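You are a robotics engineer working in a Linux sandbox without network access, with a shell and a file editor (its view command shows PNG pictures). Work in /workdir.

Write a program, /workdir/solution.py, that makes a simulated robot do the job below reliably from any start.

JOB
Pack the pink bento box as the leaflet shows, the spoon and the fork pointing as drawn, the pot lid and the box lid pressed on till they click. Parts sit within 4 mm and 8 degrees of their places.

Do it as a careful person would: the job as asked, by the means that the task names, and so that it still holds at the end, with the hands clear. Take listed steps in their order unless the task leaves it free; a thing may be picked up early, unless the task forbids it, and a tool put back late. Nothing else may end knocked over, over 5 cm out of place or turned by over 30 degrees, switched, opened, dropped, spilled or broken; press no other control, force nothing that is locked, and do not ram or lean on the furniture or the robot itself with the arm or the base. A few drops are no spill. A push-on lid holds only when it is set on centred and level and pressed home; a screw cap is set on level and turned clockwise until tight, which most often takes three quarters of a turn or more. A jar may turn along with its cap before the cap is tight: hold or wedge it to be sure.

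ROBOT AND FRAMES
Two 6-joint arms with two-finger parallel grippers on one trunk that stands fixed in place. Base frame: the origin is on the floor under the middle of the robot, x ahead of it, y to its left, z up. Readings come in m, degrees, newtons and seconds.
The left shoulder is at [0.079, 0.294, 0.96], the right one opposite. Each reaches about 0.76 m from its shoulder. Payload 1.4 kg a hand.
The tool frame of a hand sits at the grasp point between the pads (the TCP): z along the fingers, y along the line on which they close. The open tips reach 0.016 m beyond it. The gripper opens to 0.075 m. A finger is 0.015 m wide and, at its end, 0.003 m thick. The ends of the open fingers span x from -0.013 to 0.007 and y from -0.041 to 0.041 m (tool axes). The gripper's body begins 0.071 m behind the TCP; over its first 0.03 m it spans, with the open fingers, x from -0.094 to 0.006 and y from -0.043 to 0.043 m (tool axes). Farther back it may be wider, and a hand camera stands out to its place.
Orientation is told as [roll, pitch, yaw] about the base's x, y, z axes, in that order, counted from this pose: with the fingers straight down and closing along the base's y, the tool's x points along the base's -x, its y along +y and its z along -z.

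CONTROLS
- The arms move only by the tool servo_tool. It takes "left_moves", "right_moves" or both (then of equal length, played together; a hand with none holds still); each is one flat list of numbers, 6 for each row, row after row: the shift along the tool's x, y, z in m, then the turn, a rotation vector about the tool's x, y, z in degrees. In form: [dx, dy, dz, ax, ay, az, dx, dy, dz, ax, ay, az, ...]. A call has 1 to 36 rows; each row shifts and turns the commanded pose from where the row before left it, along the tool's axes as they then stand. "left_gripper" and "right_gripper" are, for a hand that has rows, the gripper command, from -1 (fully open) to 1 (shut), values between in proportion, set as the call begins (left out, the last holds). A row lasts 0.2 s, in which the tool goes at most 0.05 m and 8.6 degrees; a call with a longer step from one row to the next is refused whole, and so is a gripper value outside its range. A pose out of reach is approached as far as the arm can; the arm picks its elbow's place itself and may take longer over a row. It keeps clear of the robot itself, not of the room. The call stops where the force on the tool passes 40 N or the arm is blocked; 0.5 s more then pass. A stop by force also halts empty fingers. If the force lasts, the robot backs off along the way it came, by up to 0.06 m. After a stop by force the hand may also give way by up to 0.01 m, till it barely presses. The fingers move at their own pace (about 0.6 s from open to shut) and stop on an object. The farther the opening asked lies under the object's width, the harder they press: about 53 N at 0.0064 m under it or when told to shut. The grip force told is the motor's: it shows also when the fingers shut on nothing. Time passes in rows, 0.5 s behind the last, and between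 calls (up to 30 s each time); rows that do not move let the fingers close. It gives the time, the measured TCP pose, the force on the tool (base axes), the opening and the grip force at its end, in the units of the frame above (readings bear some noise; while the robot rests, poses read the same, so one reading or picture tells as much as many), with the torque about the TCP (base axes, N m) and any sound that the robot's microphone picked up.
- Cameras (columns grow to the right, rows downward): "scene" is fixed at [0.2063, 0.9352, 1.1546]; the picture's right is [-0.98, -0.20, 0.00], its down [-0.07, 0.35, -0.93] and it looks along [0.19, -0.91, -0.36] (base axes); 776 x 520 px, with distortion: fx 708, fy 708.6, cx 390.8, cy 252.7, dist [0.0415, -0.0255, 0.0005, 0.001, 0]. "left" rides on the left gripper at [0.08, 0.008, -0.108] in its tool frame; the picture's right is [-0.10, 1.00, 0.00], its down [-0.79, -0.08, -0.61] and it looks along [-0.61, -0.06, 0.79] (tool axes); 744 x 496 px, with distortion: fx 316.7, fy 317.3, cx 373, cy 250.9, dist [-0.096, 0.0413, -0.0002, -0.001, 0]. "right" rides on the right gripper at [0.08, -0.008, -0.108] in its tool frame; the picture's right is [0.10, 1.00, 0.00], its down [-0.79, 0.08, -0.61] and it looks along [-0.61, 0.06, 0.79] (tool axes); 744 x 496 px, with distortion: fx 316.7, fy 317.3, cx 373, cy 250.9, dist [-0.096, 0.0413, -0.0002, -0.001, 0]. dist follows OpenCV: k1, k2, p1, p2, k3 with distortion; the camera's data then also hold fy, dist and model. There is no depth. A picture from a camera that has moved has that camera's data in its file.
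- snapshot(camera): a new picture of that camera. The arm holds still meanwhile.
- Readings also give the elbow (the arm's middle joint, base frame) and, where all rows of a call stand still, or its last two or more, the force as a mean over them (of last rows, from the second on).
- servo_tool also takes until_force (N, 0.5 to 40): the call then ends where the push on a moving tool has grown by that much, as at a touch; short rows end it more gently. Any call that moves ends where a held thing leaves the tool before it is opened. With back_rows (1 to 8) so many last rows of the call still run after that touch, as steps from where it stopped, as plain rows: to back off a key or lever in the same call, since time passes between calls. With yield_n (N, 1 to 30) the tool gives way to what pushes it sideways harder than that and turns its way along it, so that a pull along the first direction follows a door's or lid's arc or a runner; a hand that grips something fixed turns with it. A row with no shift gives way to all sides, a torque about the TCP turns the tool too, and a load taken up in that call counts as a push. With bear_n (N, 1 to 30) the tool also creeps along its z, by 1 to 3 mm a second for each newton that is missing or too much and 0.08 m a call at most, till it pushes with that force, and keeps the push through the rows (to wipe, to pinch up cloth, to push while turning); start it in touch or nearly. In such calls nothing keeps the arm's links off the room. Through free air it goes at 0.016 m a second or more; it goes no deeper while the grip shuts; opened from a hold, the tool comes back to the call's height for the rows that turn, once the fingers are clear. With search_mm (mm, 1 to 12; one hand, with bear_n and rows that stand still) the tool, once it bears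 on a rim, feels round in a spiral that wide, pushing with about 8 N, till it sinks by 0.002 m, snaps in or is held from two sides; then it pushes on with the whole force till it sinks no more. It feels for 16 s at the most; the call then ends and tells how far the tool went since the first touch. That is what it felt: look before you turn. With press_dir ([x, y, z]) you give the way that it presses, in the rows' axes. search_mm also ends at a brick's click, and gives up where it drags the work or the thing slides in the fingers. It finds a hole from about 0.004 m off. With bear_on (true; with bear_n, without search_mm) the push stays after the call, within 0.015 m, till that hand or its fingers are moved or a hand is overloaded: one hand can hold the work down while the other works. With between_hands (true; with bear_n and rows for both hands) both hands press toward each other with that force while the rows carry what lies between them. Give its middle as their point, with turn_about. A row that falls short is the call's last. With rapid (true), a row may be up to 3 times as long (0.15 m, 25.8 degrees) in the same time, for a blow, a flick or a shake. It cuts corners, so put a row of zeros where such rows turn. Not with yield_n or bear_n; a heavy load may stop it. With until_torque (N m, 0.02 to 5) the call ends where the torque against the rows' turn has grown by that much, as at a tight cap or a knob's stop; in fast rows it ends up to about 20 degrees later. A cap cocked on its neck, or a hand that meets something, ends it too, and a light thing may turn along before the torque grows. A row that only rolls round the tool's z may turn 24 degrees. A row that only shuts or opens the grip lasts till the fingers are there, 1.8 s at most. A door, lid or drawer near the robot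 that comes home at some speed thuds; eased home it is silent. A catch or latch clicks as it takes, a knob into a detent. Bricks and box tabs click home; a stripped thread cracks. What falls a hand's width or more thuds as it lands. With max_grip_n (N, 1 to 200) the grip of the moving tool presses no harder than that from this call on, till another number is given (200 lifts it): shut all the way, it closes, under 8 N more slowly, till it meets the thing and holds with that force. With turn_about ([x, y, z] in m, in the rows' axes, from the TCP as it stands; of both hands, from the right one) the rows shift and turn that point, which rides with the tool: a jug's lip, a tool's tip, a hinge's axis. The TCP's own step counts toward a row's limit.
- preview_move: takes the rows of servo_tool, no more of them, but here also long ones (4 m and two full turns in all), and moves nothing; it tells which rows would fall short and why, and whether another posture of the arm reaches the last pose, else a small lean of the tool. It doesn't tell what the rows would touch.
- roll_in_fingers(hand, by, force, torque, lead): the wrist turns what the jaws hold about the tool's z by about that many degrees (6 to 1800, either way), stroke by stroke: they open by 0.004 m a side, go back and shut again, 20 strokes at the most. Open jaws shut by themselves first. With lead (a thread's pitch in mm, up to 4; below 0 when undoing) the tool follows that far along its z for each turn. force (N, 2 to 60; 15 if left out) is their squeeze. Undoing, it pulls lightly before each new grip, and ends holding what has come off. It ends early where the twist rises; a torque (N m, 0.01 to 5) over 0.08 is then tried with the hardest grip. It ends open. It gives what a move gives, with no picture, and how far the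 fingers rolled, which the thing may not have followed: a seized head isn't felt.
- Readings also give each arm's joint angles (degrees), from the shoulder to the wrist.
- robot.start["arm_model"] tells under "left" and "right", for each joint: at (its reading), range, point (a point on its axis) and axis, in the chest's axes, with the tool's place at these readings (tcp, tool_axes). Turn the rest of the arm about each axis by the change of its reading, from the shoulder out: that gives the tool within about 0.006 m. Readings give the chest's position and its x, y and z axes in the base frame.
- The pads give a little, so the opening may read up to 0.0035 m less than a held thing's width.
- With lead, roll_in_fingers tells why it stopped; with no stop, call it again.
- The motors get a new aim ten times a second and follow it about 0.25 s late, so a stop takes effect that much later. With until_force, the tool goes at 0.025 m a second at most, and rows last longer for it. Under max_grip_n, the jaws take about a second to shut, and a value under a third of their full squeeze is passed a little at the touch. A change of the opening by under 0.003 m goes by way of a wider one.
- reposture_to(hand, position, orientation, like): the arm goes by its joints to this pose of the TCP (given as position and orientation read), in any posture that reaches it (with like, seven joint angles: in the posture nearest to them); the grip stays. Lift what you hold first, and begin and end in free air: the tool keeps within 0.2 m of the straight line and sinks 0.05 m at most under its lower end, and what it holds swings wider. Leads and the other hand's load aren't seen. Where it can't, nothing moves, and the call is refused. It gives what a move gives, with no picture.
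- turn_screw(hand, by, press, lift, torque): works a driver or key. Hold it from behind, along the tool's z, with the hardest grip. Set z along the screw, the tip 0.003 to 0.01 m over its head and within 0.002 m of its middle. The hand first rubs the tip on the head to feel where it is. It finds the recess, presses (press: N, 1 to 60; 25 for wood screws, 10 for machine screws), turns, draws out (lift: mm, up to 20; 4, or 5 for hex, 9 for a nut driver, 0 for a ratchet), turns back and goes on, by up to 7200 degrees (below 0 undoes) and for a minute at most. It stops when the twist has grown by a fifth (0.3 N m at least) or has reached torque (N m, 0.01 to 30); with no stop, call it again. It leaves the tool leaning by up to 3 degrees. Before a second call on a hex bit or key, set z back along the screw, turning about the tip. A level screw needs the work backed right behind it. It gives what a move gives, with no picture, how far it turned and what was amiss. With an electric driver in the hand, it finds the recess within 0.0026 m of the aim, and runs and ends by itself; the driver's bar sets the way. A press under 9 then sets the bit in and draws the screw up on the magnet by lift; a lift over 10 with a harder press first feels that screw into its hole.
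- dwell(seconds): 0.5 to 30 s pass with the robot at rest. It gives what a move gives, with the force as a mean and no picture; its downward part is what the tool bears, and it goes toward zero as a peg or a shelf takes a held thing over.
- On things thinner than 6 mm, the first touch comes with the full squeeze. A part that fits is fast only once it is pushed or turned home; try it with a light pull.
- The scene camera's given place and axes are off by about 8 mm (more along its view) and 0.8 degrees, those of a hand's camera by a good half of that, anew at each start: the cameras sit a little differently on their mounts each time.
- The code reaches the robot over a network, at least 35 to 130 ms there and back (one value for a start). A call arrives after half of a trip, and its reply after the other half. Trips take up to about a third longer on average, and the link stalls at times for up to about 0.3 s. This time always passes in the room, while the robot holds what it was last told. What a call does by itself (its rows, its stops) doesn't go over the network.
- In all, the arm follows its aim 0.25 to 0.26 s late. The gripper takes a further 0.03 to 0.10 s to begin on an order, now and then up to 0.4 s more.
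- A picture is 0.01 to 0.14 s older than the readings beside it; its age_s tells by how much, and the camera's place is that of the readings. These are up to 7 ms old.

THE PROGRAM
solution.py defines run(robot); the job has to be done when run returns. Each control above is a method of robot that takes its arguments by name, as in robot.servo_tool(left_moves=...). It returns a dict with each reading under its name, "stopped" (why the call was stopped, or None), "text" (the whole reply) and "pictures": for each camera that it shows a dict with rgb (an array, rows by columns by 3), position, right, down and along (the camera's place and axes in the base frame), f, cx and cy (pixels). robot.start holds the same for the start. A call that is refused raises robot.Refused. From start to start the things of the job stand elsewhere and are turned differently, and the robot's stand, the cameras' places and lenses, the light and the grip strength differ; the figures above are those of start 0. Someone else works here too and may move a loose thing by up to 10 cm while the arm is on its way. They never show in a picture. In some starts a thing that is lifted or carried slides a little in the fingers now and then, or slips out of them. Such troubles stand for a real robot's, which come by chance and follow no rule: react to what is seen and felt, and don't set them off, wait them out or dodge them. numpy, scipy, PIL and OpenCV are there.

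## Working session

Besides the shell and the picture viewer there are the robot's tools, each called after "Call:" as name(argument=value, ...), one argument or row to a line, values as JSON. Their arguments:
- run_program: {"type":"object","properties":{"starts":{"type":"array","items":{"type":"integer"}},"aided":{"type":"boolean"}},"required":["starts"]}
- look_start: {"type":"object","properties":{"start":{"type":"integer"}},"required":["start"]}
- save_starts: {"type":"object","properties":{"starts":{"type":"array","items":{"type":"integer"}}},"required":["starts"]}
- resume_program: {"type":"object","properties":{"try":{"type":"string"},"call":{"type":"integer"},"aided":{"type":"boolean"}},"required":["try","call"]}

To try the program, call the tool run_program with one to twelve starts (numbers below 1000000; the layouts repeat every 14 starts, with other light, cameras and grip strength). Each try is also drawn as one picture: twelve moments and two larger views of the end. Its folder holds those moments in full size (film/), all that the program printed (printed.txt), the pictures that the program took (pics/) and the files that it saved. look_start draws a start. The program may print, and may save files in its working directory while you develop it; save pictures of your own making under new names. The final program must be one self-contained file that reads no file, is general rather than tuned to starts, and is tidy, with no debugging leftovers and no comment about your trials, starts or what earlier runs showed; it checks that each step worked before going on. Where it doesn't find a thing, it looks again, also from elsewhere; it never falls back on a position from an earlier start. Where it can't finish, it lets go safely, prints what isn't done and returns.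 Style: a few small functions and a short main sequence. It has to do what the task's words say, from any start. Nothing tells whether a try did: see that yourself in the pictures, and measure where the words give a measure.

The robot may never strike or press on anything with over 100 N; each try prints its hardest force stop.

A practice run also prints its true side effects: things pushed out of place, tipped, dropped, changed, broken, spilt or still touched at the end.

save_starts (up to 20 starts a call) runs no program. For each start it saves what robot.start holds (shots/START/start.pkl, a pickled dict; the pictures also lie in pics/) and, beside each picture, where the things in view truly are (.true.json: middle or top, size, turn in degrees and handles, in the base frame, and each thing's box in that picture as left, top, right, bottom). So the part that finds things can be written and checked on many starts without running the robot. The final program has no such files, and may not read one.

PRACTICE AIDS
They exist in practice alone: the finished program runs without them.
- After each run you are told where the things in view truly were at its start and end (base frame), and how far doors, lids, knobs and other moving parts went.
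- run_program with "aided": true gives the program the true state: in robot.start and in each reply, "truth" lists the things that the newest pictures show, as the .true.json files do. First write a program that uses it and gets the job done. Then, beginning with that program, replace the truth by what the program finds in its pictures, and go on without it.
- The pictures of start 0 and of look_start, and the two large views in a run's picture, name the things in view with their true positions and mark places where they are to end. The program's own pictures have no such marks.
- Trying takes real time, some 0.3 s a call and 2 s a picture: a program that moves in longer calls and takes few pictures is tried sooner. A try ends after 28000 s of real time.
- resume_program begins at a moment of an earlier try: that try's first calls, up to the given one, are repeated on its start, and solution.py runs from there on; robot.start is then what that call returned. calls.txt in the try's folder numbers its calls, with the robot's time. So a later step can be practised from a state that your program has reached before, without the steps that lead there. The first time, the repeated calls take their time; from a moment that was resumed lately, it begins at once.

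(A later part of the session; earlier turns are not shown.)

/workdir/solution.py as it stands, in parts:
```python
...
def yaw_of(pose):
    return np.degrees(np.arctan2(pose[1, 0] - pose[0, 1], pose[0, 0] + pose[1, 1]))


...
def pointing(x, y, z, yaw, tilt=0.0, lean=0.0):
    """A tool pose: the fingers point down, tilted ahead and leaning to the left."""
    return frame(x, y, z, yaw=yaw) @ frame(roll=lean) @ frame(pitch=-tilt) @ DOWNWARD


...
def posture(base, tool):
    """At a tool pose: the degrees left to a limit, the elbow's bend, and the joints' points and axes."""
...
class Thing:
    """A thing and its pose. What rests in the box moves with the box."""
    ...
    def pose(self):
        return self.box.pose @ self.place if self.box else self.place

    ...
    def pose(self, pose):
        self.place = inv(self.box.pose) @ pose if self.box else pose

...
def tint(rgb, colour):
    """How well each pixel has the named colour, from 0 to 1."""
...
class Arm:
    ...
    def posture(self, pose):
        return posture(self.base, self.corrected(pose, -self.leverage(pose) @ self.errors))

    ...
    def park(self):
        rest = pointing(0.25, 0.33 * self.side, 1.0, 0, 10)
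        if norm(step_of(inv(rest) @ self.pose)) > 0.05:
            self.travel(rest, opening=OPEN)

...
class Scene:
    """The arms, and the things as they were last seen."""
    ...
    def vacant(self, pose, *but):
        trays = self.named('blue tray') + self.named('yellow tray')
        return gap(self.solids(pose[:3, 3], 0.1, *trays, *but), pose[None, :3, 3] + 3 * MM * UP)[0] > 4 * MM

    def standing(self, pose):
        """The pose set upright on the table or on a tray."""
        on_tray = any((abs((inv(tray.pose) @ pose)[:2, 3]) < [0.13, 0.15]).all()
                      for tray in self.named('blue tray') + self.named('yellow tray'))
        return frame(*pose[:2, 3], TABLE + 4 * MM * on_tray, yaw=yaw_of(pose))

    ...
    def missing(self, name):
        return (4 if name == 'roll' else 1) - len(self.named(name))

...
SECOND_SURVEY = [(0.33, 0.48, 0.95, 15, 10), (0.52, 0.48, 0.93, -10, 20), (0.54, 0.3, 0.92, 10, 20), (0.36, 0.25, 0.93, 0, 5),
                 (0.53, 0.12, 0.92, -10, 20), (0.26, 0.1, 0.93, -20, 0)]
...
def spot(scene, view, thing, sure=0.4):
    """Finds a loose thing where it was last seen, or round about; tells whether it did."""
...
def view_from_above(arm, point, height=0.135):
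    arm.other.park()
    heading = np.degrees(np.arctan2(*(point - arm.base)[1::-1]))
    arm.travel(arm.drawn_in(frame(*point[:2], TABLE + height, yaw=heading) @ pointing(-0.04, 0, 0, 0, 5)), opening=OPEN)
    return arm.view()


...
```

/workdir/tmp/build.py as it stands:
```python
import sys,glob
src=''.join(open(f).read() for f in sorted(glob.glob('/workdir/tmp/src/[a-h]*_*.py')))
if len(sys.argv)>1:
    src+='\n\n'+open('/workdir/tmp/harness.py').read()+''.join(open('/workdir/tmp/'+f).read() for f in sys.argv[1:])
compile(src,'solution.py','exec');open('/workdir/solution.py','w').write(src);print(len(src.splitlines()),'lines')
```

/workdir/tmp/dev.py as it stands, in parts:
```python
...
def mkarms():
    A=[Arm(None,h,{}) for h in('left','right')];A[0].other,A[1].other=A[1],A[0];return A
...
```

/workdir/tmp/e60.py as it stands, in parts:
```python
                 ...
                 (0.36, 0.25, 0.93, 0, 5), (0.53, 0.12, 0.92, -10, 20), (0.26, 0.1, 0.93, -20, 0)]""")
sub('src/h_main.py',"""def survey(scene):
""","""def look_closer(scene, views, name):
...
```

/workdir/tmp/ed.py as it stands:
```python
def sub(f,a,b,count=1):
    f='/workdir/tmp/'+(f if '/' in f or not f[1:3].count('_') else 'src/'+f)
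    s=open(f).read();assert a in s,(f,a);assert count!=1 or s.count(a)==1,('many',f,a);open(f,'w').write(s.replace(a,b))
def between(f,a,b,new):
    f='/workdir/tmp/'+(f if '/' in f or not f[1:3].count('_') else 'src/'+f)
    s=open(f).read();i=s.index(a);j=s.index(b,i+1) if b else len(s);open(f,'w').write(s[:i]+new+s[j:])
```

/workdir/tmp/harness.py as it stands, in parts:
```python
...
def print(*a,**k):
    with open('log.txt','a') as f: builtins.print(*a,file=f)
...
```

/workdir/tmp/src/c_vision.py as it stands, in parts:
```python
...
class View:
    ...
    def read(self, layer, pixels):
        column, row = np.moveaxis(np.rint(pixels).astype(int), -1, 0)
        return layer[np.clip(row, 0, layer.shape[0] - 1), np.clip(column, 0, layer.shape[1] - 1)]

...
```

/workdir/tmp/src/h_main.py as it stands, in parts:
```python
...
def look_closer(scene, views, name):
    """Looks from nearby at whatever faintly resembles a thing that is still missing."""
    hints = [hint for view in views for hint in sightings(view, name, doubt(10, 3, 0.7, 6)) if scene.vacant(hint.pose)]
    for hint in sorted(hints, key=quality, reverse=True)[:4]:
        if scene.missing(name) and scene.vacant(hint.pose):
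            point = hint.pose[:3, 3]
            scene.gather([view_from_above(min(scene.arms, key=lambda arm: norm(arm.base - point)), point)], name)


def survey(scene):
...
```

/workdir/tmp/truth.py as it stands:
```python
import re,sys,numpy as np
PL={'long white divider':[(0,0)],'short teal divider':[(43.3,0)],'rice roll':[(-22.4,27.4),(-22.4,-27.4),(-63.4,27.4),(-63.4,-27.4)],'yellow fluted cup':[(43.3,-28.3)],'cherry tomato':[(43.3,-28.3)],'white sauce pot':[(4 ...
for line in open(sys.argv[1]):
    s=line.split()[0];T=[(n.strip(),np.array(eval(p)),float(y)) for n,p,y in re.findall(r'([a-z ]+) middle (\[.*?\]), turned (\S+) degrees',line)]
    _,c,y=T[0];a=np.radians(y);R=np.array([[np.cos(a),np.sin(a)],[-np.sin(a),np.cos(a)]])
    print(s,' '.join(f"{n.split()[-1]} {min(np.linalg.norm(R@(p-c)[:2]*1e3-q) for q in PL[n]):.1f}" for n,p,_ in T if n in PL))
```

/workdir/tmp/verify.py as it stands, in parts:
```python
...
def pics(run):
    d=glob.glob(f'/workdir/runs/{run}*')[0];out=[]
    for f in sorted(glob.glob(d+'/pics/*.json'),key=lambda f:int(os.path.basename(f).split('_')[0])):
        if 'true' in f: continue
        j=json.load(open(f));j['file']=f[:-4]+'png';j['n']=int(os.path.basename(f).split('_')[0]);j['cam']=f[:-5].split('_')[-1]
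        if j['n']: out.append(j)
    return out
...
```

```bash
cd /workdir/tmp; export OMP_NUM_THREADS=1 OPENBLAS_NUM_THREADS=1; cat > e61.py <<'E'
from ed import sub
sub('src/h_main.py',"""        if scene.missing(name) and scene.vacant(hint.pose):
            point = hint.pose[:3, 3]
            scene.gather([view_from_above(min(scene.arms, key=lambda arm: norm(arm.base - point)), point)], name)
""","""        thing, point = Thing(name, scene.standing(hint.pose)), hint.pose[:3, 3]
        arm = min(scene.arms, key=lambda arm: norm(arm.base - point))
        if scene.missing(name) and scene.vacant(hint.pose) and spot(scene, view_from_above(arm, point), thing, 0.5):
            thing.pose = scene.standing(thing.pose)
            scene.things.append(thing)
""")
E
python e61.py; cat harness.py | head -50; cat > x20.py <<'E'


def run(robot):
    scene = Scene(robot)
    gather = Scene.gather
    def blind(self, views, name):
        if name not in ('fork', 'spoon', 'pot'):
            gather(self, views, name)
    Scene.gather = blind
    survey(scene)
    for t in scene.things:
        print(t.name, (t.pose[:3, 3] * 1e3).round(), round(yaw_of(t.pose)))
    for arm in scene.arms:
        arm.park()
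E
cat src/[a-h]*_*.py x20.py > ../solution.py; python - <<'E'
from dev import *
A=mkarms()
for x,y,z,yaw,t in SECOND_SURVEY: print([round(a.posture(pointing(x,y*a.side,z,yaw*a.side,t)).slack) for a in A])
r=np.random.rand(5,7,3).astype('f4')*255
print(tint(r,'orange').dtype,tint(r,'pink').shape,tint(r,'any').dtype)
E
```

```text
import pickle, time, os, glob, traceback, builtins
def print(*a,**k):
    with open('log.txt','a') as f: builtins.print(*a,file=f)
np.set_printoptions(suppress=True,linewidth=200,precision=1,legacy='1.25')
NAME={'pink bento box':'box','long white divider':'long divider','short teal divider':'short divider','rice roll':'roll','white sauce pot':'pot','yellow fluted cup':'cup','green pot lid':'pot lid','cherry tomato':'tomato','cream cutlery deck':'deck','orange baby fork':'fork','blue baby spoon':'spoon','teal bento lid':'lid','blue tray':'blue tray','yellow tray':'yellow tray','bento box leaflet':'leaflet'}
def tpose(t): return frame(*t['centre'][:2],t['foot_top_z'][0],yaw=t['yaw'])
def e6(M): return step_of(M)*np.r_[[1e3]*3,[57.3]*3]
def p6(M): return np.r_[M[:3,3]*1e3,angles_of(M)]
def f1(v): return '['+' '.join(f'{x:.1f}' for x in v)+']'
def note(r): return ' '.join([r['stopped'] or '']+[l for l in r['text'].split('\n') if not l.startswith(('time','left','right','chest','stops so far')) and l.strip()]).strip()
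class Spy:
    def __init__(s,robot): s.r=robot;s.start=robot.start;s.n=s.last=0;s.calls=[];s.shots=[];s.truth=None;s.scene=None;s.Refused=robot.Refused
    def __getattr__(s,name):
        def call(**k):
            r=getattr(s.r,name)(**k);s.n+=1
            if name!='snapshot':
                s.last=s.n
                if note(r): print(f'   [{s.n}] !!',note(r)[:300])
            s.calls.append((s.n,name,k,{a:b for a,b in r.items() if a!='pictures'}))
            if name=='snapshot':
                s.truth=r.get('truth');p=dict(r['pictures'][k['camera']]);p['rgb']=cv2.imencode('.png',np.asarray(p['rgb'],'u1'))[1]
                s.shots.append(dict(n=s.n,cam=k['camera'],pic=p,truth=s.truth,**dump(s.scene)));s.shots[-1]['read']={a:b for a,b in s.shots[-1]['read'].items()}
            return r
        return call
def dump(sc): return dict(read={k:v for k,v in sc.arms[0].state.items() if k not in('pictures','truth')},arms=[(a.mount,a.errors,a.gains) for a in sc.arms],trail=[a.trail.copy() for a in sc.arms],things=[(t.name,t.pose.copy()) for t in sc.things])
def restore(sc,d):
    for a,(m,e,g) in zip(sc.arms,d['arms']): a.mount,a.errors,a.gains=m,e,g
    sc.things=[Thing(n,p) for n,p in d['things']]
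    for a,t in zip(sc.arms,d.get('trail',[])): a.trail=t
def finish(spy): pickle.dump(dict(calls=spy.calls,shots=spy.shots,end=dump(spy.scene)),open('log.pkl','wb'))
def compare(sc,T):
    out=[]
    for th in sc.things:
        c=[t for t in T if NAME.get(t['name'])==th.name]
        if not c: out.append(f'{th.name} ?');continue
        t=min(c,key=lambda t:norm(th.pose[:2,3]-t['centre'][:2]));e=e6(inv(tpose(t))@th.pose)
        if norm(e[:2])>6 or abs(wrap(e[5],360 if th.name=='box' else th.kind.period or 1))>5: out.append(f"{th.name} {norm(e[:2]):.0f}"+(f"/{wrap(e[5],360 if th.name=='box' else th.kind.period):.0f}" if th.kind.period else ''))
    print('STOCK',len(sc.things),', '.join(out))
def tr(name,near=None):
    c=[t for t in SPY.truth or [] if NAME.get(t['name'])==name]
    if not c: return None
    return min(c,key=lambda t:norm(np.array(t['centre'][:2])-(near[:2,3] if near is not None else 0)))
def rel(name,near,place):
    t,b=tr(name,near),tr('box')
    if not t or not b: return '?'
    M=inv(tpose(b))@tpose(t);return f"{f1((M-place)[:3,3]*1e3)} yaw {wrap(yaw_of(M)-yaw_of(place),KINDS[name].period or 1e-9):.1f} tilt {t['tilt']}"
def terr(th):
    t=tr(th.name,th.pose)
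    if not t: return '?'
    return f"{f1(e6(inv(like(tpose(t),th.pose,th.kind.period))@th.pose))} tilt {t['tilt']}"
[17, 17]
[24, 24]
[20, 20]
[30, 30]
[24, 24]
[23, 23]
[20, 20]
float32 (5, 7) float32
```

Call:
run_program(
  starts=[92,90],
)

```text
start 92: the program ran to its end; ended at 166 s after 72 calls; force stops 0; side effects: none; picture: runs/056_start92/film.png
truly, at the start (base frame, m): pink bento box middle [0.372, -0.049, 0.774], turned 90.0 degrees; long white divider middle [0.634, 0.257, 0.763], turned -147.0 degrees; short teal divider middle [0.536, 0.167, 0.767], turned -90.0 degrees; rice roll middle [0.469, 0.144, 0.763], turned 160.0 degrees; rice roll middle [0.52, 0.08, 0.759], turned 78.0 degrees; rice roll middle [0.272, 0.066, 0.759], turned -39.0 degrees; rice roll middle [0.669, 0.352, 0.759], turned -8.0 degrees; yellow fluted cup middle [0.481, 0.448, 0.756], turned -83.0 degrees; cherry tomato middle [0.374, 0.08, 0.757], turned -175.0 degrees; white sauce pot middle [0.402, 0.427, 0.755], turned 144.0 degrees; cream cutlery deck middle [0.348, -0.267, 0.757], turned -90.0 degrees; blue baby spoon middle [0.348, -0.393, 0.755], turned -180.0 degrees; orange baby fork middle [0.246, -0.396, 0.751], turned -81.0 degrees; green pot lid middle [0.231, 0.219, 0.753], turned -125.0 degrees; teal bento lid middle [0.494, -0.267, 0.762], turned -90.0 degrees; yellow tray middle [0.421, -0.295, 0.751], turned -90.0 degrees
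truly, at the end (base frame, m): pink bento box middle [0.372, -0.049, 0.774], turned 90.0 degrees; long white divider middle [0.634, 0.257, 0.763], turned -147.0 degrees; short teal divider middle [0.536, 0.167, 0.767], turned -90.0 degrees; rice roll middle [0.469, 0.144, 0.763], turned 160.0 degrees; rice roll middle [0.52, 0.08, 0.759], turned 78.0 degrees; rice roll middle [0.272, 0.066, 0.759], turned -39.0 degrees; rice roll middle [0.669, 0.352, 0.759], turned -8.0 degrees; yellow fluted cup middle [0.481, 0.448, 0.756], turned -83.0 degrees; cherry tomato middle [0.374, 0.08, 0.757], turned -175.0 degrees; white sauce pot middle [0.402, 0.427, 0.755], turned 144.0 degrees; cream cutlery deck middle [0.348, -0.267, 0.757], turned -90.0 degrees; blue baby spoon middle [0.348, -0.393, 0.755], turned -180.0 degrees; orange baby fork middle [0.246, -0.396, 0.751], turned -81.0 degrees; green pot lid middle [0.231, 0.219, 0.753], turned -125.0 degrees; teal bento lid middle [0.494, -0.267, 0.762], turned -90.0 degrees; yellow tray middle [0.421, -0.295, 0.751], turned -90.0 degrees
leaflet [ 636. -205.  745.] -90
blue tray [420. 236. 745.] 90
yellow tray [ 417. -296.  745.] 90
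box [371. -48. 745.] 89
lid [ 492. -267.  749.] 90
deck [ 346. -268.  749.] 90
roll [518.  81. 745.] 0
roll [469. 145. 749.] 1
roll [271.  68. 745.] -2
roll [667. 350. 745.] 0
tomato [373.  82. 745.] 0
cup [481. 448. 745.] -1
short divider [537. 169. 749.] 90
pot lid [230. 221. 745.] 0
long divider [635. 257. 745.] 33
pot [402. 429. 745.] 0
fork [ 245. -396.  745.] -81
spoon [ 348. -392.  749.] 180

start 90: the program ran to its end; ended at 175 s after 72 calls; force stops 0; side effects: none; picture: runs/056_start90/film.png
truly, at the start (base frame, m): pink bento box middle [0.529, -0.064, 0.774], turned -157.0 degrees; long white divider middle [0.52, 0.375, 0.763], turned -155.0 degrees; short teal divider middle [0.586, 0.117, 0.767], turned -90.0 degrees; rice roll middle [0.436, 0.076, 0.763], turned 140.0 degrees; rice roll middle [0.365, -0.161, 0.759], turned 64.0 degrees; rice roll middle [0.35, 0.197, 0.763], turned 83.0 degrees; rice roll middle [0.525, 0.129, 0.763], turned 26.0 degrees; yellow fluted cup middle [0.334, 0.391, 0.756], turned 135.0 degrees; cherry tomato middle [0.593, 0.234, 0.761], turned 26.0 degrees; white sauce pot middle [0.667, 0.187, 0.755], turned 16.0 degrees; cream cutlery deck middle [0.398, -0.317, 0.757], turned -90.0 degrees; blue baby spoon middle [0.345, -0.486, 0.751], turned 2.0 degrees; orange baby fork middle [0.534, -0.497, 0.751], turned 179.0 degrees; green pot lid middle [0.426, 0.37, 0.753], turned -2.0 degrees; teal bento lid middle [0.544, -0.317, 0.762], turned -90.0 degrees; yellow tray middle [0.471, -0.345, 0.751], turned -90.0 degrees
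truly, at the end (base frame, m): pink bento box middle [0.529, -0.064, 0.774], turned -157.0 degrees; long white divider middle [0.52, 0.375, 0.763], turned -155.0 degrees; short teal divider middle [0.586, 0.117, 0.767], turned -90.0 degrees; rice roll middle [0.436, 0.076, 0.763], turned 140.0 degrees; rice roll middle [0.365, -0.161, 0.759], turned 64.0 degrees; rice roll middle [0.35, 0.197, 0.763], turned 83.0 degrees; rice roll middle [0.525, 0.129, 0.763], turned 26.0 degrees; yellow fluted cup middle [0.334, 0.391, 0.756], turned 135.0 degrees; cherry tomato middle [0.593, 0.234, 0.761], turned 26.0 degrees; white sauce pot middle [0.667, 0.187, 0.755], turned 16.0 degrees; cream cutlery deck middle [0.398, -0.317, 0.757], turned -90.0 degrees; blue baby spoon middle [0.345, -0.486, 0.751], turned 2.0 degrees; orange baby fork middle [0.534, -0.497, 0.751], turned 179.0 degrees; green pot lid middle [0.426, 0.37, 0.753], turned -2.0 degrees; teal bento lid middle [0.544, -0.317, 0.762], turned -90.0 degrees; yellow tray middle [0.471, -0.345, 0.751], turned -90.0 degrees
leaflet [ 688. -215.  745.] -90
blue tray [470. 184. 745.] 90
yellow tray [ 468. -348.  745.] 90
box [529. -66. 745.] -156
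lid [ 543. -320.  749.] 90
deck [ 396. -320.  749.] 90
roll [526. 129. 749.] 1
roll [436.  76. 749.] 1
roll [349. 198. 749.] 0
roll [ 364. -163.  745.] 1
tomato [594. 234. 749.] 0
cup [333. 391. 745.] -1
short divider [588. 118. 749.] 90
pot lid [424. 369. 745.] 0
long divider [522. 375. 745.] 26
pot [663. 188. 745.] 0
fork [ 532. -501.  745.] 179
spoon [ 345. -490.  745.] 2
```

```bash
cd /workdir/tmp; python build.py; cp ../solution.py final_v4.py; rm -rf src_v4; cp -r src src_v4; python -m pyflakes ../solution.py 2>&1 | head
```

```text
1546 lines
python3.13: No module named pyflakes
```

Call:
run_program(
  starts=[92,94,95,96,97,98,100],
)

```text
start 92: the program ran to its end; ended at 913 s after 624 calls; force stops 0; side effects: none; picture: runs/057_start92/film.png
truly, at the start (base frame, m): pink bento box middle [0.372, -0.049, 0.774], turned 90.0 degrees; long white divider middle [0.634, 0.257, 0.763], turned -147.0 degrees; short teal divider middle [0.536, 0.167, 0.767], turned -90.0 degrees; rice roll middle [0.469, 0.144, 0.763], turned 160.0 degrees; rice roll middle [0.52, 0.08, 0.759], turned 78.0 degrees; rice roll middle [0.272, 0.066, 0.759], turned -39.0 degrees; rice roll middle [0.669, 0.352, 0.759], turned -8.0 degrees; yellow fluted cup middle [0.481, 0.448, 0.756], turned -83.0 degrees; cherry tomato middle [0.374, 0.08, 0.757], turned -175.0 degrees; white sauce pot middle [0.402, 0.427, 0.755], turned 144.0 degrees; cream cutlery deck middle [0.348, -0.267, 0.757], turned -90.0 degrees; blue baby spoon middle [0.348, -0.393, 0.755], turned -180.0 degrees; orange baby fork middle [0.246, -0.396, 0.751], turned -81.0 degrees; green pot lid middle [0.231, 0.219, 0.753], turned -125.0 degrees; teal bento lid middle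 [0.494, -0.267, 0.762], turned -90.0 degrees; yellow tray middle [0.421, -0.295, 0.751], turned -90.0 degrees
truly, at the end (base frame, m): pink bento box middle [0.392, -0.008, 0.774], turned 180.0 degrees; long white divider middle [0.393, -0.007, 0.767], turned 90.0 degrees; short teal divider middle [0.349, -0.007, 0.767], turned 0.0 degrees; rice roll middle [0.454, -0.035, 0.763], turned 148.0 degrees; rice roll middle [0.413, 0.019, 0.763], turned 149.0 degrees; rice roll middle [0.414, -0.034, 0.763], turned 23.0 degrees; rice roll middle [0.456, 0.02, 0.763], turned 11.0 degrees; yellow fluted cup middle [0.348, 0.021, 0.76], turned -112.0 degrees; cherry tomato middle [0.348, 0.02, 0.764], turned 154.0 degrees; white sauce pot middle [0.347, -0.036, 0.759], turned 54.0 degrees; cream cutlery deck middle [0.393, -0.008, 0.793], turned 180.0 degrees; blue baby spoon middle [0.39, -0.037, 0.795], turned -180.0 degrees; orange baby fork middle [0.394, 0.023, 0.795], turned 180.0 degrees; green pot lid middle [0.347, -0.036, 0.772], turned 176.0 degrees; teal bento lid middle [0.392, -0.008, 0.809], turned -180.0 degrees; yellow tray middle [0.421, -0.295, 0.751], turned -90.0 degrees
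Trying again: the tomato is not where it was.
The box is packed and closed.

start 94: the program ran to its end; ended at 804 s after 544 calls; force stops 0; side effects: none; picture: runs/057_start94/film.png
truly, at the start (base frame, m): pink bento box middle [0.487, 0.012, 0.774], turned -93.0 degrees; long white divider middle [0.465, 0.261, 0.767], turned -48.0 degrees; short teal divider middle [0.586, 0.217, 0.767], turned -90.0 degrees; rice roll middle [0.348, 0.445, 0.759], turned -116.0 degrees; rice roll middle [0.359, 0.043, 0.759], turned 5.0 degrees; rice roll middle [0.635, 0.453, 0.759], turned -117.0 degrees; rice roll middle [0.526, 0.394, 0.763], turned 128.0 degrees; yellow fluted cup middle [0.301, 0.231, 0.756], turned 40.0 degrees; cherry tomato middle [0.584, 0.11, 0.757], turned -108.0 degrees; white sauce pot middle [0.377, 0.335, 0.759], turned 4.0 degrees; cream cutlery deck middle [0.4, -0.216, 0.757], turned -87.0 degrees; blue baby spoon middle [0.407, -0.342, 0.755], turned -177.0 degrees; orange baby fork middle [0.552, -0.334, 0.755], turned -177.0 degrees; green pot lid middle [0.315, -0.029, 0.753], turned 176.0 degrees; teal bento lid middle [0.546, -0.208, 0.762], turned -87.0 degrees; blue tray middle [0.471, 0.285, 0.752], turned -90.0 degrees
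truly, at the end (base frame, m): pink bento box middle [0.396, 0.0, 0.774], turned -179.0 degrees; long white divider middle [0.395, 0.0, 0.767], turned -89.0 degrees; short teal divider middle [0.352, 0.0, 0.767], turned 2.0 degrees; rice roll middle [0.46, -0.026, 0.763], turned -85.0 degrees; rice roll middle [0.417, -0.026, 0.763], turned -165.0 degrees; rice roll middle [0.458, 0.028, 0.763], turned -97.0 degrees; rice roll middle [0.416, 0.028, 0.763], turned 139.0 degrees; yellow fluted cup middle [0.351, 0.026, 0.76], turned -49.0 degrees; cherry tomato middle [0.352, 0.027, 0.764], turned -166.0 degrees; white sauce pot middle [0.353, -0.028, 0.759], turned -101.0 degrees; cream cutlery deck middle [0.396, 0.0, 0.793], turned -179.0 degrees; blue baby spoon middle [0.397, -0.03, 0.795], turned -179.0 degrees; orange baby fork middle [0.397, 0.03, 0.795], turned -179.0 degrees; green pot lid middle [0.353, -0.028, 0.772], turned 161.0 degrees; teal bento lid middle [0.396, 0.0, 0.809], turned -179.0 degrees; blue tray middle [0.471, 0.285, 0.752], turned -90.0 degrees
The box is packed and closed.

start 95: the program ran to its end; ended at 789 s after 540 calls; force stops 0; side effects: none; picture: runs/057_start95/film.png
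truly, at the start (base frame, m): pink bento box middle [0.427, -0.011, 0.774], turned -91.0 degrees; long white divider middle [0.61, 0.256, 0.763], turned -132.0 degrees; short teal divider middle [0.536, 0.167, 0.767], turned -90.0 degrees; rice roll middle [0.249, 0.238, 0.759], turned -2.0 degrees; rice roll middle [0.275, 0.058, 0.759], turned 51.0 degrees; rice roll middle [0.46, 0.339, 0.763], turned -98.0 degrees; rice roll middle [0.504, 0.424, 0.759], turned 96.0 degrees; yellow fluted cup middle [0.282, -0.048, 0.756], turned -89.0 degrees; cherry tomato middle [0.467, 0.244, 0.761], turned -159.0 degrees; white sauce pot middle [0.488, 0.191, 0.759], turned -8.0 degrees; cream cutlery deck middle [0.364, -0.247, 0.757], turned -90.0 degrees; blue baby spoon middle [0.364, -0.373, 0.755], turned -180.0 degrees; orange baby fork middle [0.51, -0.373, 0.755], turned -180.0 degrees; green pot lid middle [0.301, 0.204, 0.757], turned -170.0 degrees; teal bento lid middle [0.51, -0.247, 0.762], turned -90.0 degrees; yellow tray middle [0.437, -0.275, 0.751], turned -90.0 degrees
truly, at the end (base frame, m): pink bento box middle [0.393, 0.001, 0.774], turned -179.0 degrees; long white divider middle [0.392, 0.001, 0.767], turned 91.0 degrees; short teal divider middle [0.349, 0.0, 0.767], turned 1.0 degrees; rice roll middle [0.413, 0.03, 0.763], turned 1.0 degrees; rice roll middle [0.417, -0.024, 0.763], turned 103.0 degrees; rice roll middle [0.457, -0.024, 0.763], turned 175.0 degrees; rice roll middle [0.455, 0.033, 0.763], turned 108.0 degrees; yellow fluted cup middle [0.348, 0.028, 0.76], turned -31.0 degrees; cherry tomato middle [0.348, 0.028, 0.764], turned 137.0 degrees; white sauce pot middle [0.349, -0.027, 0.759], turned -115.0 degrees; cream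 cutlery deck middle [0.393, 0.002, 0.793], turned -179.0 degrees; blue baby spoon middle [0.391, -0.029, 0.795], turned -179.0 degrees; orange baby fork middle [0.392, 0.033, 0.795], turned -178.0 degrees; green pot lid middle [0.349, -0.027, 0.772], turned 61.0 degrees; teal bento lid middle [0.393, 0.001, 0.809], turned -178.0 degrees; blue tray middle [0.421, 0.235, 0.752], turned -90.0 degrees
The box is packed and closed.

start 96: the program ran to its end; ended at 877 s after 561 calls; force stops 0; side effects: none; picture: runs/057_start96/film.png
truly, at the start (base frame, m): pink bento box middle [0.472, -0.02, 0.774], turned -177.0 degrees; long white divider middle [0.679, 0.216, 0.763], turned 158.0 degrees; short teal divider middle [0.571, 0.161, 0.767], turned -91.0 degrees; rice roll middle [0.418, 0.185, 0.763], turned -157.0 degrees; rice roll middle [0.482, 0.136, 0.763], turned 5.0 degrees; rice roll middle [0.555, 0.339, 0.763], turned -173.0 degrees; rice roll middle [0.456, 0.301, 0.763], turned -156.0 degrees; yellow fluted cup middle [0.618, -0.087, 0.756], turned -138.0 degrees; cherry tomato middle [0.494, 0.195, 0.761], turned -122.0 degrees; white sauce pot middle [0.773, 0.288, 0.755], turned -49.0 degrees; cream cutlery deck middle [0.409, -0.243, 0.757], turned -90.0 degrees; blue baby spoon middle [0.408, -0.369, 0.755], turned 180.0 degrees; orange baby fork middle [0.554, -0.37, 0.755], turned 180.0 degrees; green pot lid middle [0.36, 0.311, 0.757], turned 13.0 degrees; teal bento lid middle [0.555, -0.244, 0.762], turned -90.0 degrees; blue tray middle [0.457, 0.231, 0.752], turned -91.0 degrees
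truly, at the end (base frame, m): pink bento box middle [0.419, -0.016, 0.774], turned -179.0 degrees; long white divider middle [0.419, -0.016, 0.767], turned 91.0 degrees; short teal divider middle [0.375, -0.017, 0.767], turned 1.0 degrees; rice roll middle [0.44, 0.011, 0.763], turned -145.0 degrees; rice roll middle [0.439, -0.043, 0.763], turned -5.0 degrees; rice roll middle [0.481, 0.014, 0.763], turned -116.0 degrees; rice roll middle [0.481, -0.044, 0.763], turned -167.0 degrees; yellow fluted cup middle [0.374, 0.011, 0.76], turned -65.0 degrees; cherry tomato middle [0.373, 0.012, 0.764], turned -112.0 degrees; white sauce pot middle [0.373, -0.045, 0.759], turned -136.0 degrees; cream cutlery deck middle [0.419, -0.016, 0.793], turned -179.0 degrees; blue baby spoon middle [0.418, -0.045, 0.795], turned -179.0 degrees; orange baby fork middle [0.419, 0.015, 0.795], turned -179.0 degrees; green pot lid middle [0.373, -0.045, 0.772], turned -27.0 degrees; teal bento lid middle [0.419, -0.016, 0.809], turned -179.0 degrees; blue tray middle [0.457, 0.231, 0.752], turned -91.0 degrees
Trying again: the box slipped out.
Trying again: the pot is farther away than it seemed.
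Trying again: the pot is farther away than it seemed.
The box is packed and closed.

start 97: the program ran to its end; ended at 949 s after 644 calls; force stops 0; side effects: none; picture: runs/057_start97/film.png
truly, at the start (base frame, m): pink bento box middle [0.422, 0.026, 0.774], turned -83.0 degrees; long white divider middle [0.601, 0.452, 0.763], turned 152.0 degrees; short teal divider middle [0.536, 0.217, 0.767], turned -90.0 degrees; rice roll middle [0.387, 0.464, 0.759], turned 159.0 degrees; rice roll middle [0.348, 0.393, 0.763], turned -73.0 degrees; rice roll middle [0.251, 0.196, 0.759], turned -48.0 degrees; rice roll middle [0.473, 0.317, 0.763], turned 8.0 degrees; yellow fluted cup middle [0.288, 0.039, 0.756], turned -121.0 degrees; cherry tomato middle [0.53, 0.064, 0.757], turned -35.0 degrees; white sauce pot middle [0.507, 0.383, 0.759], turned 22.0 degrees; cream cutlery deck middle [0.341, -0.196, 0.757], turned -88.0 degrees; blue baby spoon middle [0.336, -0.387, 0.751], turned 1.0 degrees; orange baby fork middle [0.492, -0.316, 0.755], turned -178.0 degrees; green pot lid middle [0.482, 0.255, 0.757], turned 175.0 degrees; teal bento lid middle [0.487, -0.19, 0.762], turned -88.0 degrees; yellow tray middle [0.415, -0.221, 0.751], turned -88.0 degrees
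truly, at the end (base frame, m): pink bento box middle [0.409, -0.002, 0.774], turned -180.0 degrees; cream cutlery deck middle [0.41, -0.001, 0.793], turned -180.0 degrees; blue baby spoon middle [0.409, -0.032, 0.795], turned 180.0 degrees; orange baby fork middle [0.411, 0.029, 0.795], turned -180.0 degrees; teal bento lid middle [0.409, -0.002, 0.809], turned -180.0 degrees; blue tray middle [0.42, 0.285, 0.752], turned -90.0 degrees; yellow tray middle [0.415, -0.221, 0.751], turned -88.0 degrees
Trying again: the long divider does not slip in.
Trying again: the roll is not where it was.
Trying again: the deck does not go in.
Trying again: the fork is not where it was.
Trying again: the fork does not slip in.
The box is packed and closed.

start 98: the program ran to its end; ended at 866 s after 557 calls; force stops 0; side effects: none; picture: runs/057_start98/film.png
truly, at the start (base frame, m): pink bento box middle [0.475, -0.067, 0.774], turned 86.0 degrees; long white divider middle [0.444, 0.418, 0.763], turned -107.0 degrees; short teal divider middle [0.586, 0.117, 0.767], turned -90.0 degrees; rice roll middle [0.534, 0.285, 0.763], turned -167.0 degrees; rice roll middle [0.342, 0.008, 0.759], turned -5.0 degrees; rice roll middle [0.458, 0.294, 0.763], turned 10.0 degrees; rice roll middle [0.365, 0.384, 0.759], turned -59.0 degrees; yellow fluted cup middle [0.601, -0.126, 0.756], turned 22.0 degrees; cherry tomato middle [0.506, 0.129, 0.761], turned -4.0 degrees; white sauce pot middle [0.638, 0.232, 0.755], turned 171.0 degrees; cream cutlery deck middle [0.398, -0.317, 0.757], turned -90.0 degrees; blue baby spoon middle [0.343, -0.1, 0.751], turned -99.0 degrees; orange baby fork middle [0.544, -0.443, 0.755], turned -180.0 degrees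; green pot lid middle [0.628, -0.002, 0.753], turned 130.0 degrees; teal bento lid middle [0.544, -0.317, 0.762], turned -90.0 degrees; blue tray middle [0.471, 0.185, 0.752], turned -90.0 degrees
truly, at the end (base frame, m): pink bento box middle [0.42, -0.049, 0.774], turned -179.0 degrees; long white divider middle [0.42, -0.049, 0.767], turned 91.0 degrees; short teal divider middle [0.377, -0.05, 0.767], turned 1.0 degrees; rice roll middle [0.484, -0.075, 0.763], turned 117.0 degrees; rice roll middle [0.442, -0.076, 0.763], turned 107.0 degrees; rice roll middle [0.443, -0.021, 0.763], turned 22.0 degrees; rice roll middle [0.484, -0.021, 0.763], turned -117.0 degrees; yellow fluted cup middle [0.375, -0.02, 0.76], turned 100.0 degrees; cherry tomato middle [0.376, -0.022, 0.764], turned -66.0 degrees; white sauce pot middle [0.375, -0.079, 0.759], turned 81.0 degrees; cream cutlery deck middle [0.42, -0.049, 0.793], turned 1.0 degrees; blue baby spoon middle [0.422, -0.078, 0.795], turned -179.0 degrees; orange baby fork middle [0.418, -0.018, 0.795], turned -179.0 degrees; green pot lid middle [0.375, -0.079, 0.772], turned 62.0 degrees; teal bento lid middle [0.42, -0.049, 0.809], turned 1.0 degrees; yellow tray middle [0.471, -0.345, 0.751], turned -90.0 degrees
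Trying again: the tomato is not where it was.
The box is packed and closed.

start 100: the program ran to its end; ended at 813 s after 539 calls; force stops 0; side effects: none; picture: runs/057_start100/film.png
truly, at the start (base frame, m): pink bento box middle [0.394, -0.086, 0.774], turned 58.0 degrees; long white divider middle [0.683, 0.183, 0.763], turned -6.0 degrees; short teal divider middle [0.586, 0.117, 0.767], turned -90.0 degrees; rice roll middle [0.445, 0.185, 0.763], turned 93.0 degrees; rice roll middle [0.59, 0.027, 0.759], turned 161.0 degrees; rice roll middle [0.492, 0.278, 0.763], turned -136.0 degrees; rice roll middle [0.593, -0.076, 0.759], turned 50.0 degrees; yellow fluted cup middle [0.467, 0.412, 0.756], turned 68.0 degrees; cherry tomato middle [0.545, 0.112, 0.761], turned -19.0 degrees; white sauce pot middle [0.373, 0.373, 0.755], turned 74.0 degrees; cream cutlery deck middle [0.398, -0.317, 0.757], turned -90.0 degrees; blue baby spoon middle [0.398, -0.443, 0.755], turned -180.0 degrees; orange baby fork middle [0.544, -0.443, 0.755], turned -180.0 degrees; green pot lid middle [0.697, 0.251, 0.753], turned -46.0 degrees; teal bento lid middle [0.544, -0.317, 0.762], turned -90.0 degrees; yellow tray middle [0.471, -0.345, 0.751], turned -90.0 degrees
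truly, at the end (base frame, m): pink bento box middle [0.412, -0.063, 0.774], turned -177.0 degrees; long white divider middle [0.413, -0.063, 0.767], turned -87.0 degrees; short teal divider middle [0.37, -0.066, 0.767], turned 3.0 degrees; rice roll middle [0.478, -0.087, 0.763], turned 86.0 degrees; rice roll middle [0.433, -0.034, 0.763], turned -136.0 degrees; rice roll middle [0.474, -0.032, 0.763], turned -113.0 degrees; rice roll middle [0.436, -0.089, 0.763], turned -7.0 degrees; yellow fluted cup middle [0.365, -0.037, 0.76], turned -29.0 degrees; cherry tomato middle [0.365, -0.035, 0.764], turned -67.0 degrees; white sauce pot middle [0.368, -0.093, 0.759], turned -98.0 degrees; cream cutlery deck middle [0.413, -0.062, 0.793], turned 3.0 degrees; orange baby fork middle [0.411, -0.032, 0.795], turned -177.0 degrees; green pot lid middle [0.368, -0.093, 0.772], turned -123.0 degrees; teal bento lid middle [0.412, -0.063, 0.809], turned 4.0 degrees; yellow tray middle [0.471, -0.345, 0.751], turned -90.0 degrees; blue tray middle [0.471, 0.185, 0.752], turned -90.0 degrees
Trying again: the deck slipped out.
Trying again: the deck slipped out.
The box is packed and closed.
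```

```bash
cd /workdir/tmp; export OMP_NUM_THREADS=1 OPENBLAS_NUM_THREADS=1; cat > t57.txt <<'E'
92 pink bento box middle [0.392, -0.008, 0.774], turned 180.0 degrees; long white divider middle [0.393, -0.007, 0.767], turned 90.0 degrees; short teal divider middle [0.349, -0.007, 0.767], turned 0.0 degrees; rice roll middle [0.454, -0.035, 0.763], turned 148.0 degrees; rice roll middle [0.413, 0.019, 0.763], turned 149.0 degrees; rice roll middle [0.414, -0.034, 0.763], turned 23.0 degrees; rice roll middle [0.456, 0.02, 0.763], turned 11.0 degrees; yellow fluted cup middle [0.348, 0.021, 0.76], turned -112.0 degrees; cherry tomato middle [0.348, 0.02, 0.764], turned 154.0 degrees; white sauce pot middle [0.347, -0.036, 0.759], turned 54.0 degrees; cream cutlery deck middle [0.393, -0.008, 0.793], turned 180.0 degrees; blue baby spoon middle [0.39, -0.037, 0.795], turned -180.0 degrees; orange baby fork middle [0.394, 0.023, 0.795], turned 180.0 degrees; green pot lid middle [0.347, -0.036, 0.772], turned 176.0 degrees; teal bento lid middle [0.392, -0.008, 0.809], turned -180.0 degrees
94 pink bento box middle [0.396, 0.0, 0.774], turned -179.0 degrees; long white divider middle [0.395, 0.0, 0.767], turned -89.0 degrees; short teal divider middle [0.352, 0.0, 0.767], turned 2.0 degrees; rice roll middle [0.46, -0.026, 0.763], turned -85.0 degrees; rice roll middle [0.417, -0.026, 0.763], turned -165.0 degrees; rice roll middle [0.458, 0.028, 0.763], turned -97.0 degrees; rice roll middle [0.416, 0.028, 0.763], turned 139.0 degrees; yellow fluted cup middle [0.351, 0.026, 0.76], turned -49.0 degrees; cherry tomato middle [0.352, 0.027, 0.764], turned -166.0 degrees; white sauce pot middle [0.353, -0.028, 0.759], turned -101.0 degrees; cream cutlery deck middle [0.396,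 0.0, 0.793], turned -179.0 degrees; blue baby spoon middle [0.397, -0.03, 0.795], turned -179.0 degrees; orange baby fork middle [0.397, 0.03, 0.795], turned -179.0 degrees; green pot lid middle [0.353, -0.028, 0.772], turned 161.0 degrees; teal bento lid middle [0.396, 0.0, 0.809], turned -179.0 degrees
95 pink bento box middle [0.393, 0.001, 0.774], turned -179.0 degrees; long white divider middle [0.392, 0.001, 0.767], turned 91.0 degrees; short teal divider middle [0.349, 0.0, 0.767], turned 1.0 degrees; rice roll middle [0.413, 0.03, 0.763], turned 1.0 degrees; rice roll middle [0.417, -0.024, 0.763], turned 103.0 degrees; rice roll middle [0.457, -0.024, 0.763], turned 175.0 degrees; rice roll middle [0.455, 0.033, 0.763], turned 108.0 degrees; yellow fluted cup middle [0.348, 0.028, 0.76], turned -31.0 degrees; cherry tomato middle [0.348, 0.028, 0.764], turned 137.0 degrees; white sauce pot middle [0.349, -0.027, 0.759], turned -115.0 degrees; cream cutlery deck middle [0.393, 0.002, 0.793], turned -179.0 degrees; blue baby spoon middle [0.391, -0.029, 0.795], turned -179.0 degrees; orange baby fork middle [0.392, 0.033, 0.795], turned -178.0 degrees; green pot lid middle [0.349, -0.027, 0.772], turned 61.0 degrees; teal bento lid middle [0.393, 0.001, 0.809], turned -178.0 degrees
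96 pink bento box middle [0.419, -0.016, 0.774], turned -179.0 degrees; long white divider middle [0.419, -0.016, 0.767], turned 91.0 degrees; short teal divider middle [0.375, -0.017, 0.767], turned 1.0 degrees; rice roll middle [0.44, 0.011, 0.763], turned -145.0 degrees; rice roll middle [0.439, -0.043, 0.763], turned -5.0 degrees; rice roll middle [0.481, 0.014, 0.763], turned -116.0 degrees; rice roll middle [0.481, -0.044, 0.763], turned -167.0 degrees; yellow fluted cup middle [0.374, 0.011, 0.76], turned -65.0 degrees; cherry tomato middle [0.373, 0.012, 0.764], turned -112.0 degrees; white sauce pot middle [0.373, -0.045, 0.759], turned -136.0 degrees; cream cutlery deck middle [0.419, -0.016, 0.793], turned -179.0 degrees; blue baby spoon middle [0.418, -0.045, 0.795], turned -179.0 degrees; orange baby fork middle [0.419, 0.015, 0.795], turned -179.0 degrees; green pot lid middle [0.373, -0.045, 0.772], turned -27.0 degrees; teal bento lid middle [0.419, -0.016, 0.809], turned -179.0 degrees
98 pink bento box middle [0.42, -0.049, 0.774], turned -179.0 degrees; long white divider middle [0.42, -0.049, 0.767], turned 91.0 degrees; short teal divider middle [0.377, -0.05, 0.767], turned 1.0 degrees; rice roll middle [0.484, -0.075, 0.763], turned 117.0 degrees; rice roll middle [0.442, -0.076, 0.763], turned 107.0 degrees; rice roll middle [0.443, -0.021, 0.763], turned 22.0 degrees; rice roll middle [0.484, -0.021, 0.763], turned -117.0 degrees; yellow fluted cup middle [0.375, -0.02, 0.76], turned 100.0 degrees; cherry tomato middle [0.376, -0.022, 0.764], turned -66.0 degrees; white sauce pot middle [0.375, -0.079, 0.759], turned 81.0 degrees; cream cutlery deck middle [0.42, -0.049, 0.793], turned 1.0 degrees; blue baby spoon middle [0.422, -0.078, 0.795], turned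 -179.0 degrees; orange baby fork middle [0.418, -0.018, 0.795], turned -179.0 degrees; green pot lid middle [0.375, -0.079, 0.772], turned 62.0 degrees; teal bento lid middle [0.42, -0.049, 0.809], turned 1.0 degrees
100 pink bento box middle [0.412, -0.063, 0.774], turned -177.0 degrees; long white divider middle [0.413, -0.063, 0.767], turned -87.0 degrees; short teal divider middle [0.37, -0.066, 0.767], turned 3.0 degrees; rice roll middle [0.478, -0.087, 0.763], turned 86.0 degrees; rice roll middle [0.433, -0.034, 0.763], turned -136.0 degrees; rice roll middle [0.474, -0.032, 0.763], turned -113.0 degrees; rice roll middle [0.436, -0.089, 0.763], turned -7.0 degrees; yellow fluted cup middle [0.365, -0.037, 0.76], turned -29.0 degrees; cherry tomato middle [0.365, -0.035, 0.764], turned -67.0 degrees; white sauce pot middle [0.368, -0.093, 0.759], turned -98.0 degrees; cream cutlery deck middle [0.413, -0.062, 0.793], turned 3.0 degrees; orange baby fork middle [0.411, -0.032, 0.795], turned -177.0 degrees; green pot lid middle [0.368, -0.093, 0.772], turned -123.0 degrees; teal bento lid middle [0.412, -0.063, 0.809], turned 4.0 degrees
E
python truth.py t57.txt; tail -5 verify.py; python verify.py 057_start92 057_start94 057_start95 057_start96 057_start97 057_start98 057_start100; grep -h -i -E "hardest|force" ../runs/057_start96/printed.txt | head -3
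```

```text
92 divider 1.4 divider 1.0 roll 1.5 roll 1.5 roll 1.5 roll 0.8 cup 1.0 tomato 0.8 pot 1.7 deck 1.0 spoon 2.2 fork 2.2 lid 1.7 lid 0.0
94 divider 1.0 divider 1.0 roll 0.3 roll 2.1 roll 1.0 roll 1.9 cup 2.0 tomato 0.6 pot 1.1 deck 0.0 spoon 0.5 fork 1.5 lid 1.1 lid 0.0
95 divider 1.0 divider 0.7 roll 2.3 roll 2.3 roll 1.3 roll 3.6 cup 1.3 tomato 1.3 pot 1.6 deck 1.0 spoon 2.5 fork 2.1 lid 1.6 lid 0.0
96 divider 0.0 divider 0.7 roll 1.2 roll 2.9 roll 1.8 roll 2.5 cup 1.3 tomato 2.3 pot 3.2 deck 0.0 spoon 1.8 fork 1.1 lid 3.2 lid 0.0
98 divider 0.0 divider 0.4 roll 0.3 roll 0.9 roll 1.1 roll 1.2 cup 1.9 tomato 0.6 pot 2.4 deck 0.0 spoon 1.8 fork 1.8 lid 2.4 lid 0.0
100 divider 1.0 divider 1.4 roll 1.3 roll 0.5 roll 0.3 roll 0.3 cup 2.3 tomato 3.0 pot 2.3 deck 1.4 fork 1.2 lid 2.3 lid 0.0
if __name__=='__main__':
    ims=[]
    for r in sys.argv[1:]:
        for d in sorted(glob.glob(f'/workdir/runs/{r}*')): ims+=measure(d.split('/')[-1])
    sheet(ims,4)
057_start92 643: fork 1.9/-1° spoon 1.6/1° | 531: roll 1.7 roll 1.5 roll 1.5 roll 1.3 cup 0.6 potlid 2.3 tomato 1.3
057_start94 559: fork 2.3/-1° spoon 1.6/0° | 472: roll 2.3 roll 1.3 roll 1.0 roll 0.7 cup 0.4 potlid 1.6 tomato 0.3
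057_start95 555: fork 1.5/-1° spoon 2.3/0° | 468: roll 2.3 roll 0.4 roll 0.7 roll 2.4 cup 0.4 potlid 1.9 tomato 0.1
057_start96 578: fork 2.5/0° spoon 1.8/1° | 492: roll 1.8 roll 1.1 roll 1.6 roll 1.6 cup 0.8 potlid 2.5 tomato 1.3
057_start97 664: fork 1.9/-1° spoon 1.3/-1° | 460: roll 1.4 roll 2.3 roll 0.5 roll 1.0 cup 1.4 potlid 1.8 tomato 2.6
057_start98 574: fork 1.9/1° spoon 2.5/0° | 488: roll 1.0 roll 1.6 roll 0.9 roll 2.1 cup 1.6 potlid 2.8 tomato 1.6
057_start100 553: fork 1.7/-1° spoon 1.6/1° | 466: roll 0.3 roll 0.8 roll 2.3 roll 0.6 cup 2.1 potlid 1.9 tomato 2.9
```

View /workdir/tmp/m0.png

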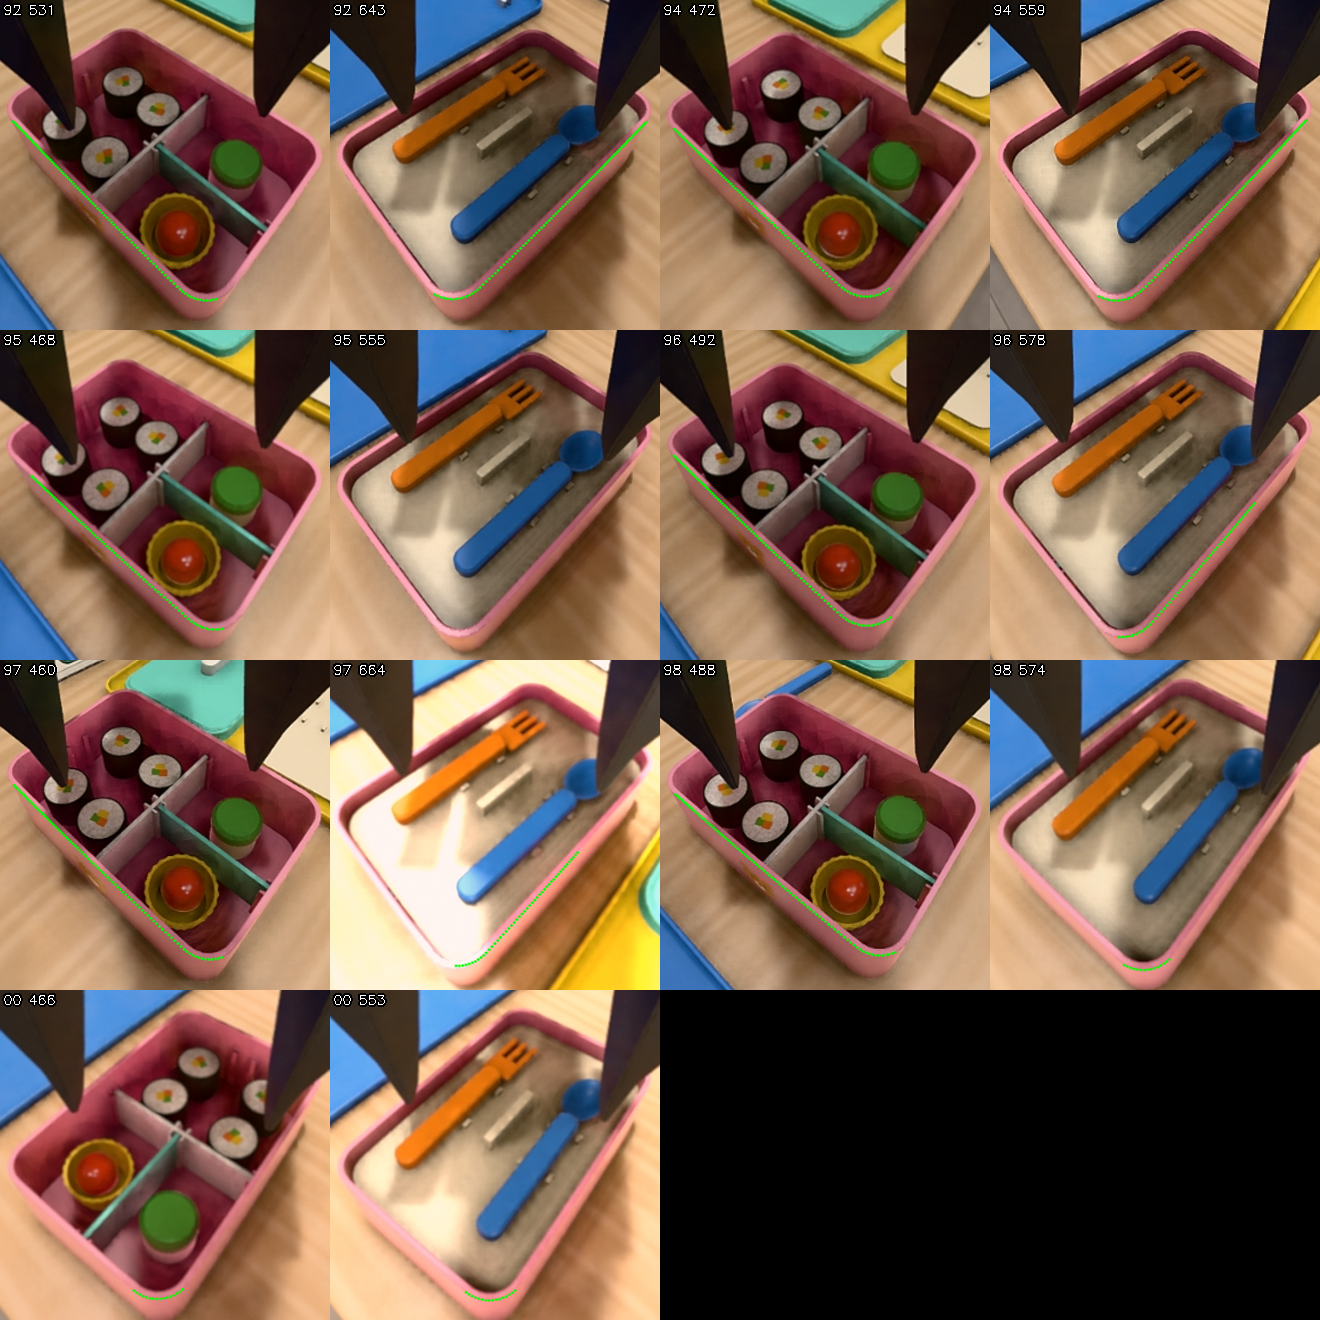

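```bash
cd /workdir/runs; head -c 600 057_start96/calls.txt; echo; for s in 96 100 97; do echo == $s; grep -n -i -E "thud|left the|leaves|slip|stopped|sound" 057_start$s/calls.txt | cut -c1-220 | head; done; cd ../tmp; python - <<'E'
exec(open('verify.py').read().split('def measure')[0])
print([j['n'] for j in pics('057_start96')][:30]);print([j['n'] for j in pics('057_start100')][70:])
E
```

```text
1 2.7 s servo_tool
2 5.8 s servo_tool
3 6.0 s snapshot
4 8.6 s servo_tool
5 8.7 s snapshot
6 11.6 s servo_tool
7 11.7 s snapshot
8 14.8 s servo_tool
9 14.9 s snapshot
10 17.4 s servo_tool
11 17.6 s snapshot
12 20.5 s servo_tool
13 20.6 s snapshot
14 23.3 s servo_tool
15 23.5 s snapshot
16 27.0 s servo_tool
17 28.9 s servo_tool
18 29.0 s snapshot
19 31.5 s servo_tool
20 31.7 s snapshot
21 34.5 s servo_tool
22 34.7 s snapshot
23 37.9 s servo_tool
24 38.0 s snapshot
25 40.5 s servo_tool
26 40.6 s snapshot
27 43.5 s servo_tool
28 43.6 s snapshot
29 46.4 s servo_tool
30 46.5 s snapshot
31 50.0 s se
== 96
== 100
== 97
[4, 6, 9, 11, 14, 16, 19, 23, 25, 28, 30, 33, 35, 38, 42, 46, 56, 59, 63, 72, 76, 90, 93, 97, 107, 114, 122, 130, 133, 135]
[414, 418, 431, 434, 438, 447, 449, 451, 453, 457, 464, 466, 468, 471, 475, 482, 484, 497, 500, 504, 511, 514, 518, 525, 528, 532, 539, 542, 546, 553, 557, 562, 569, 571, 586]
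```

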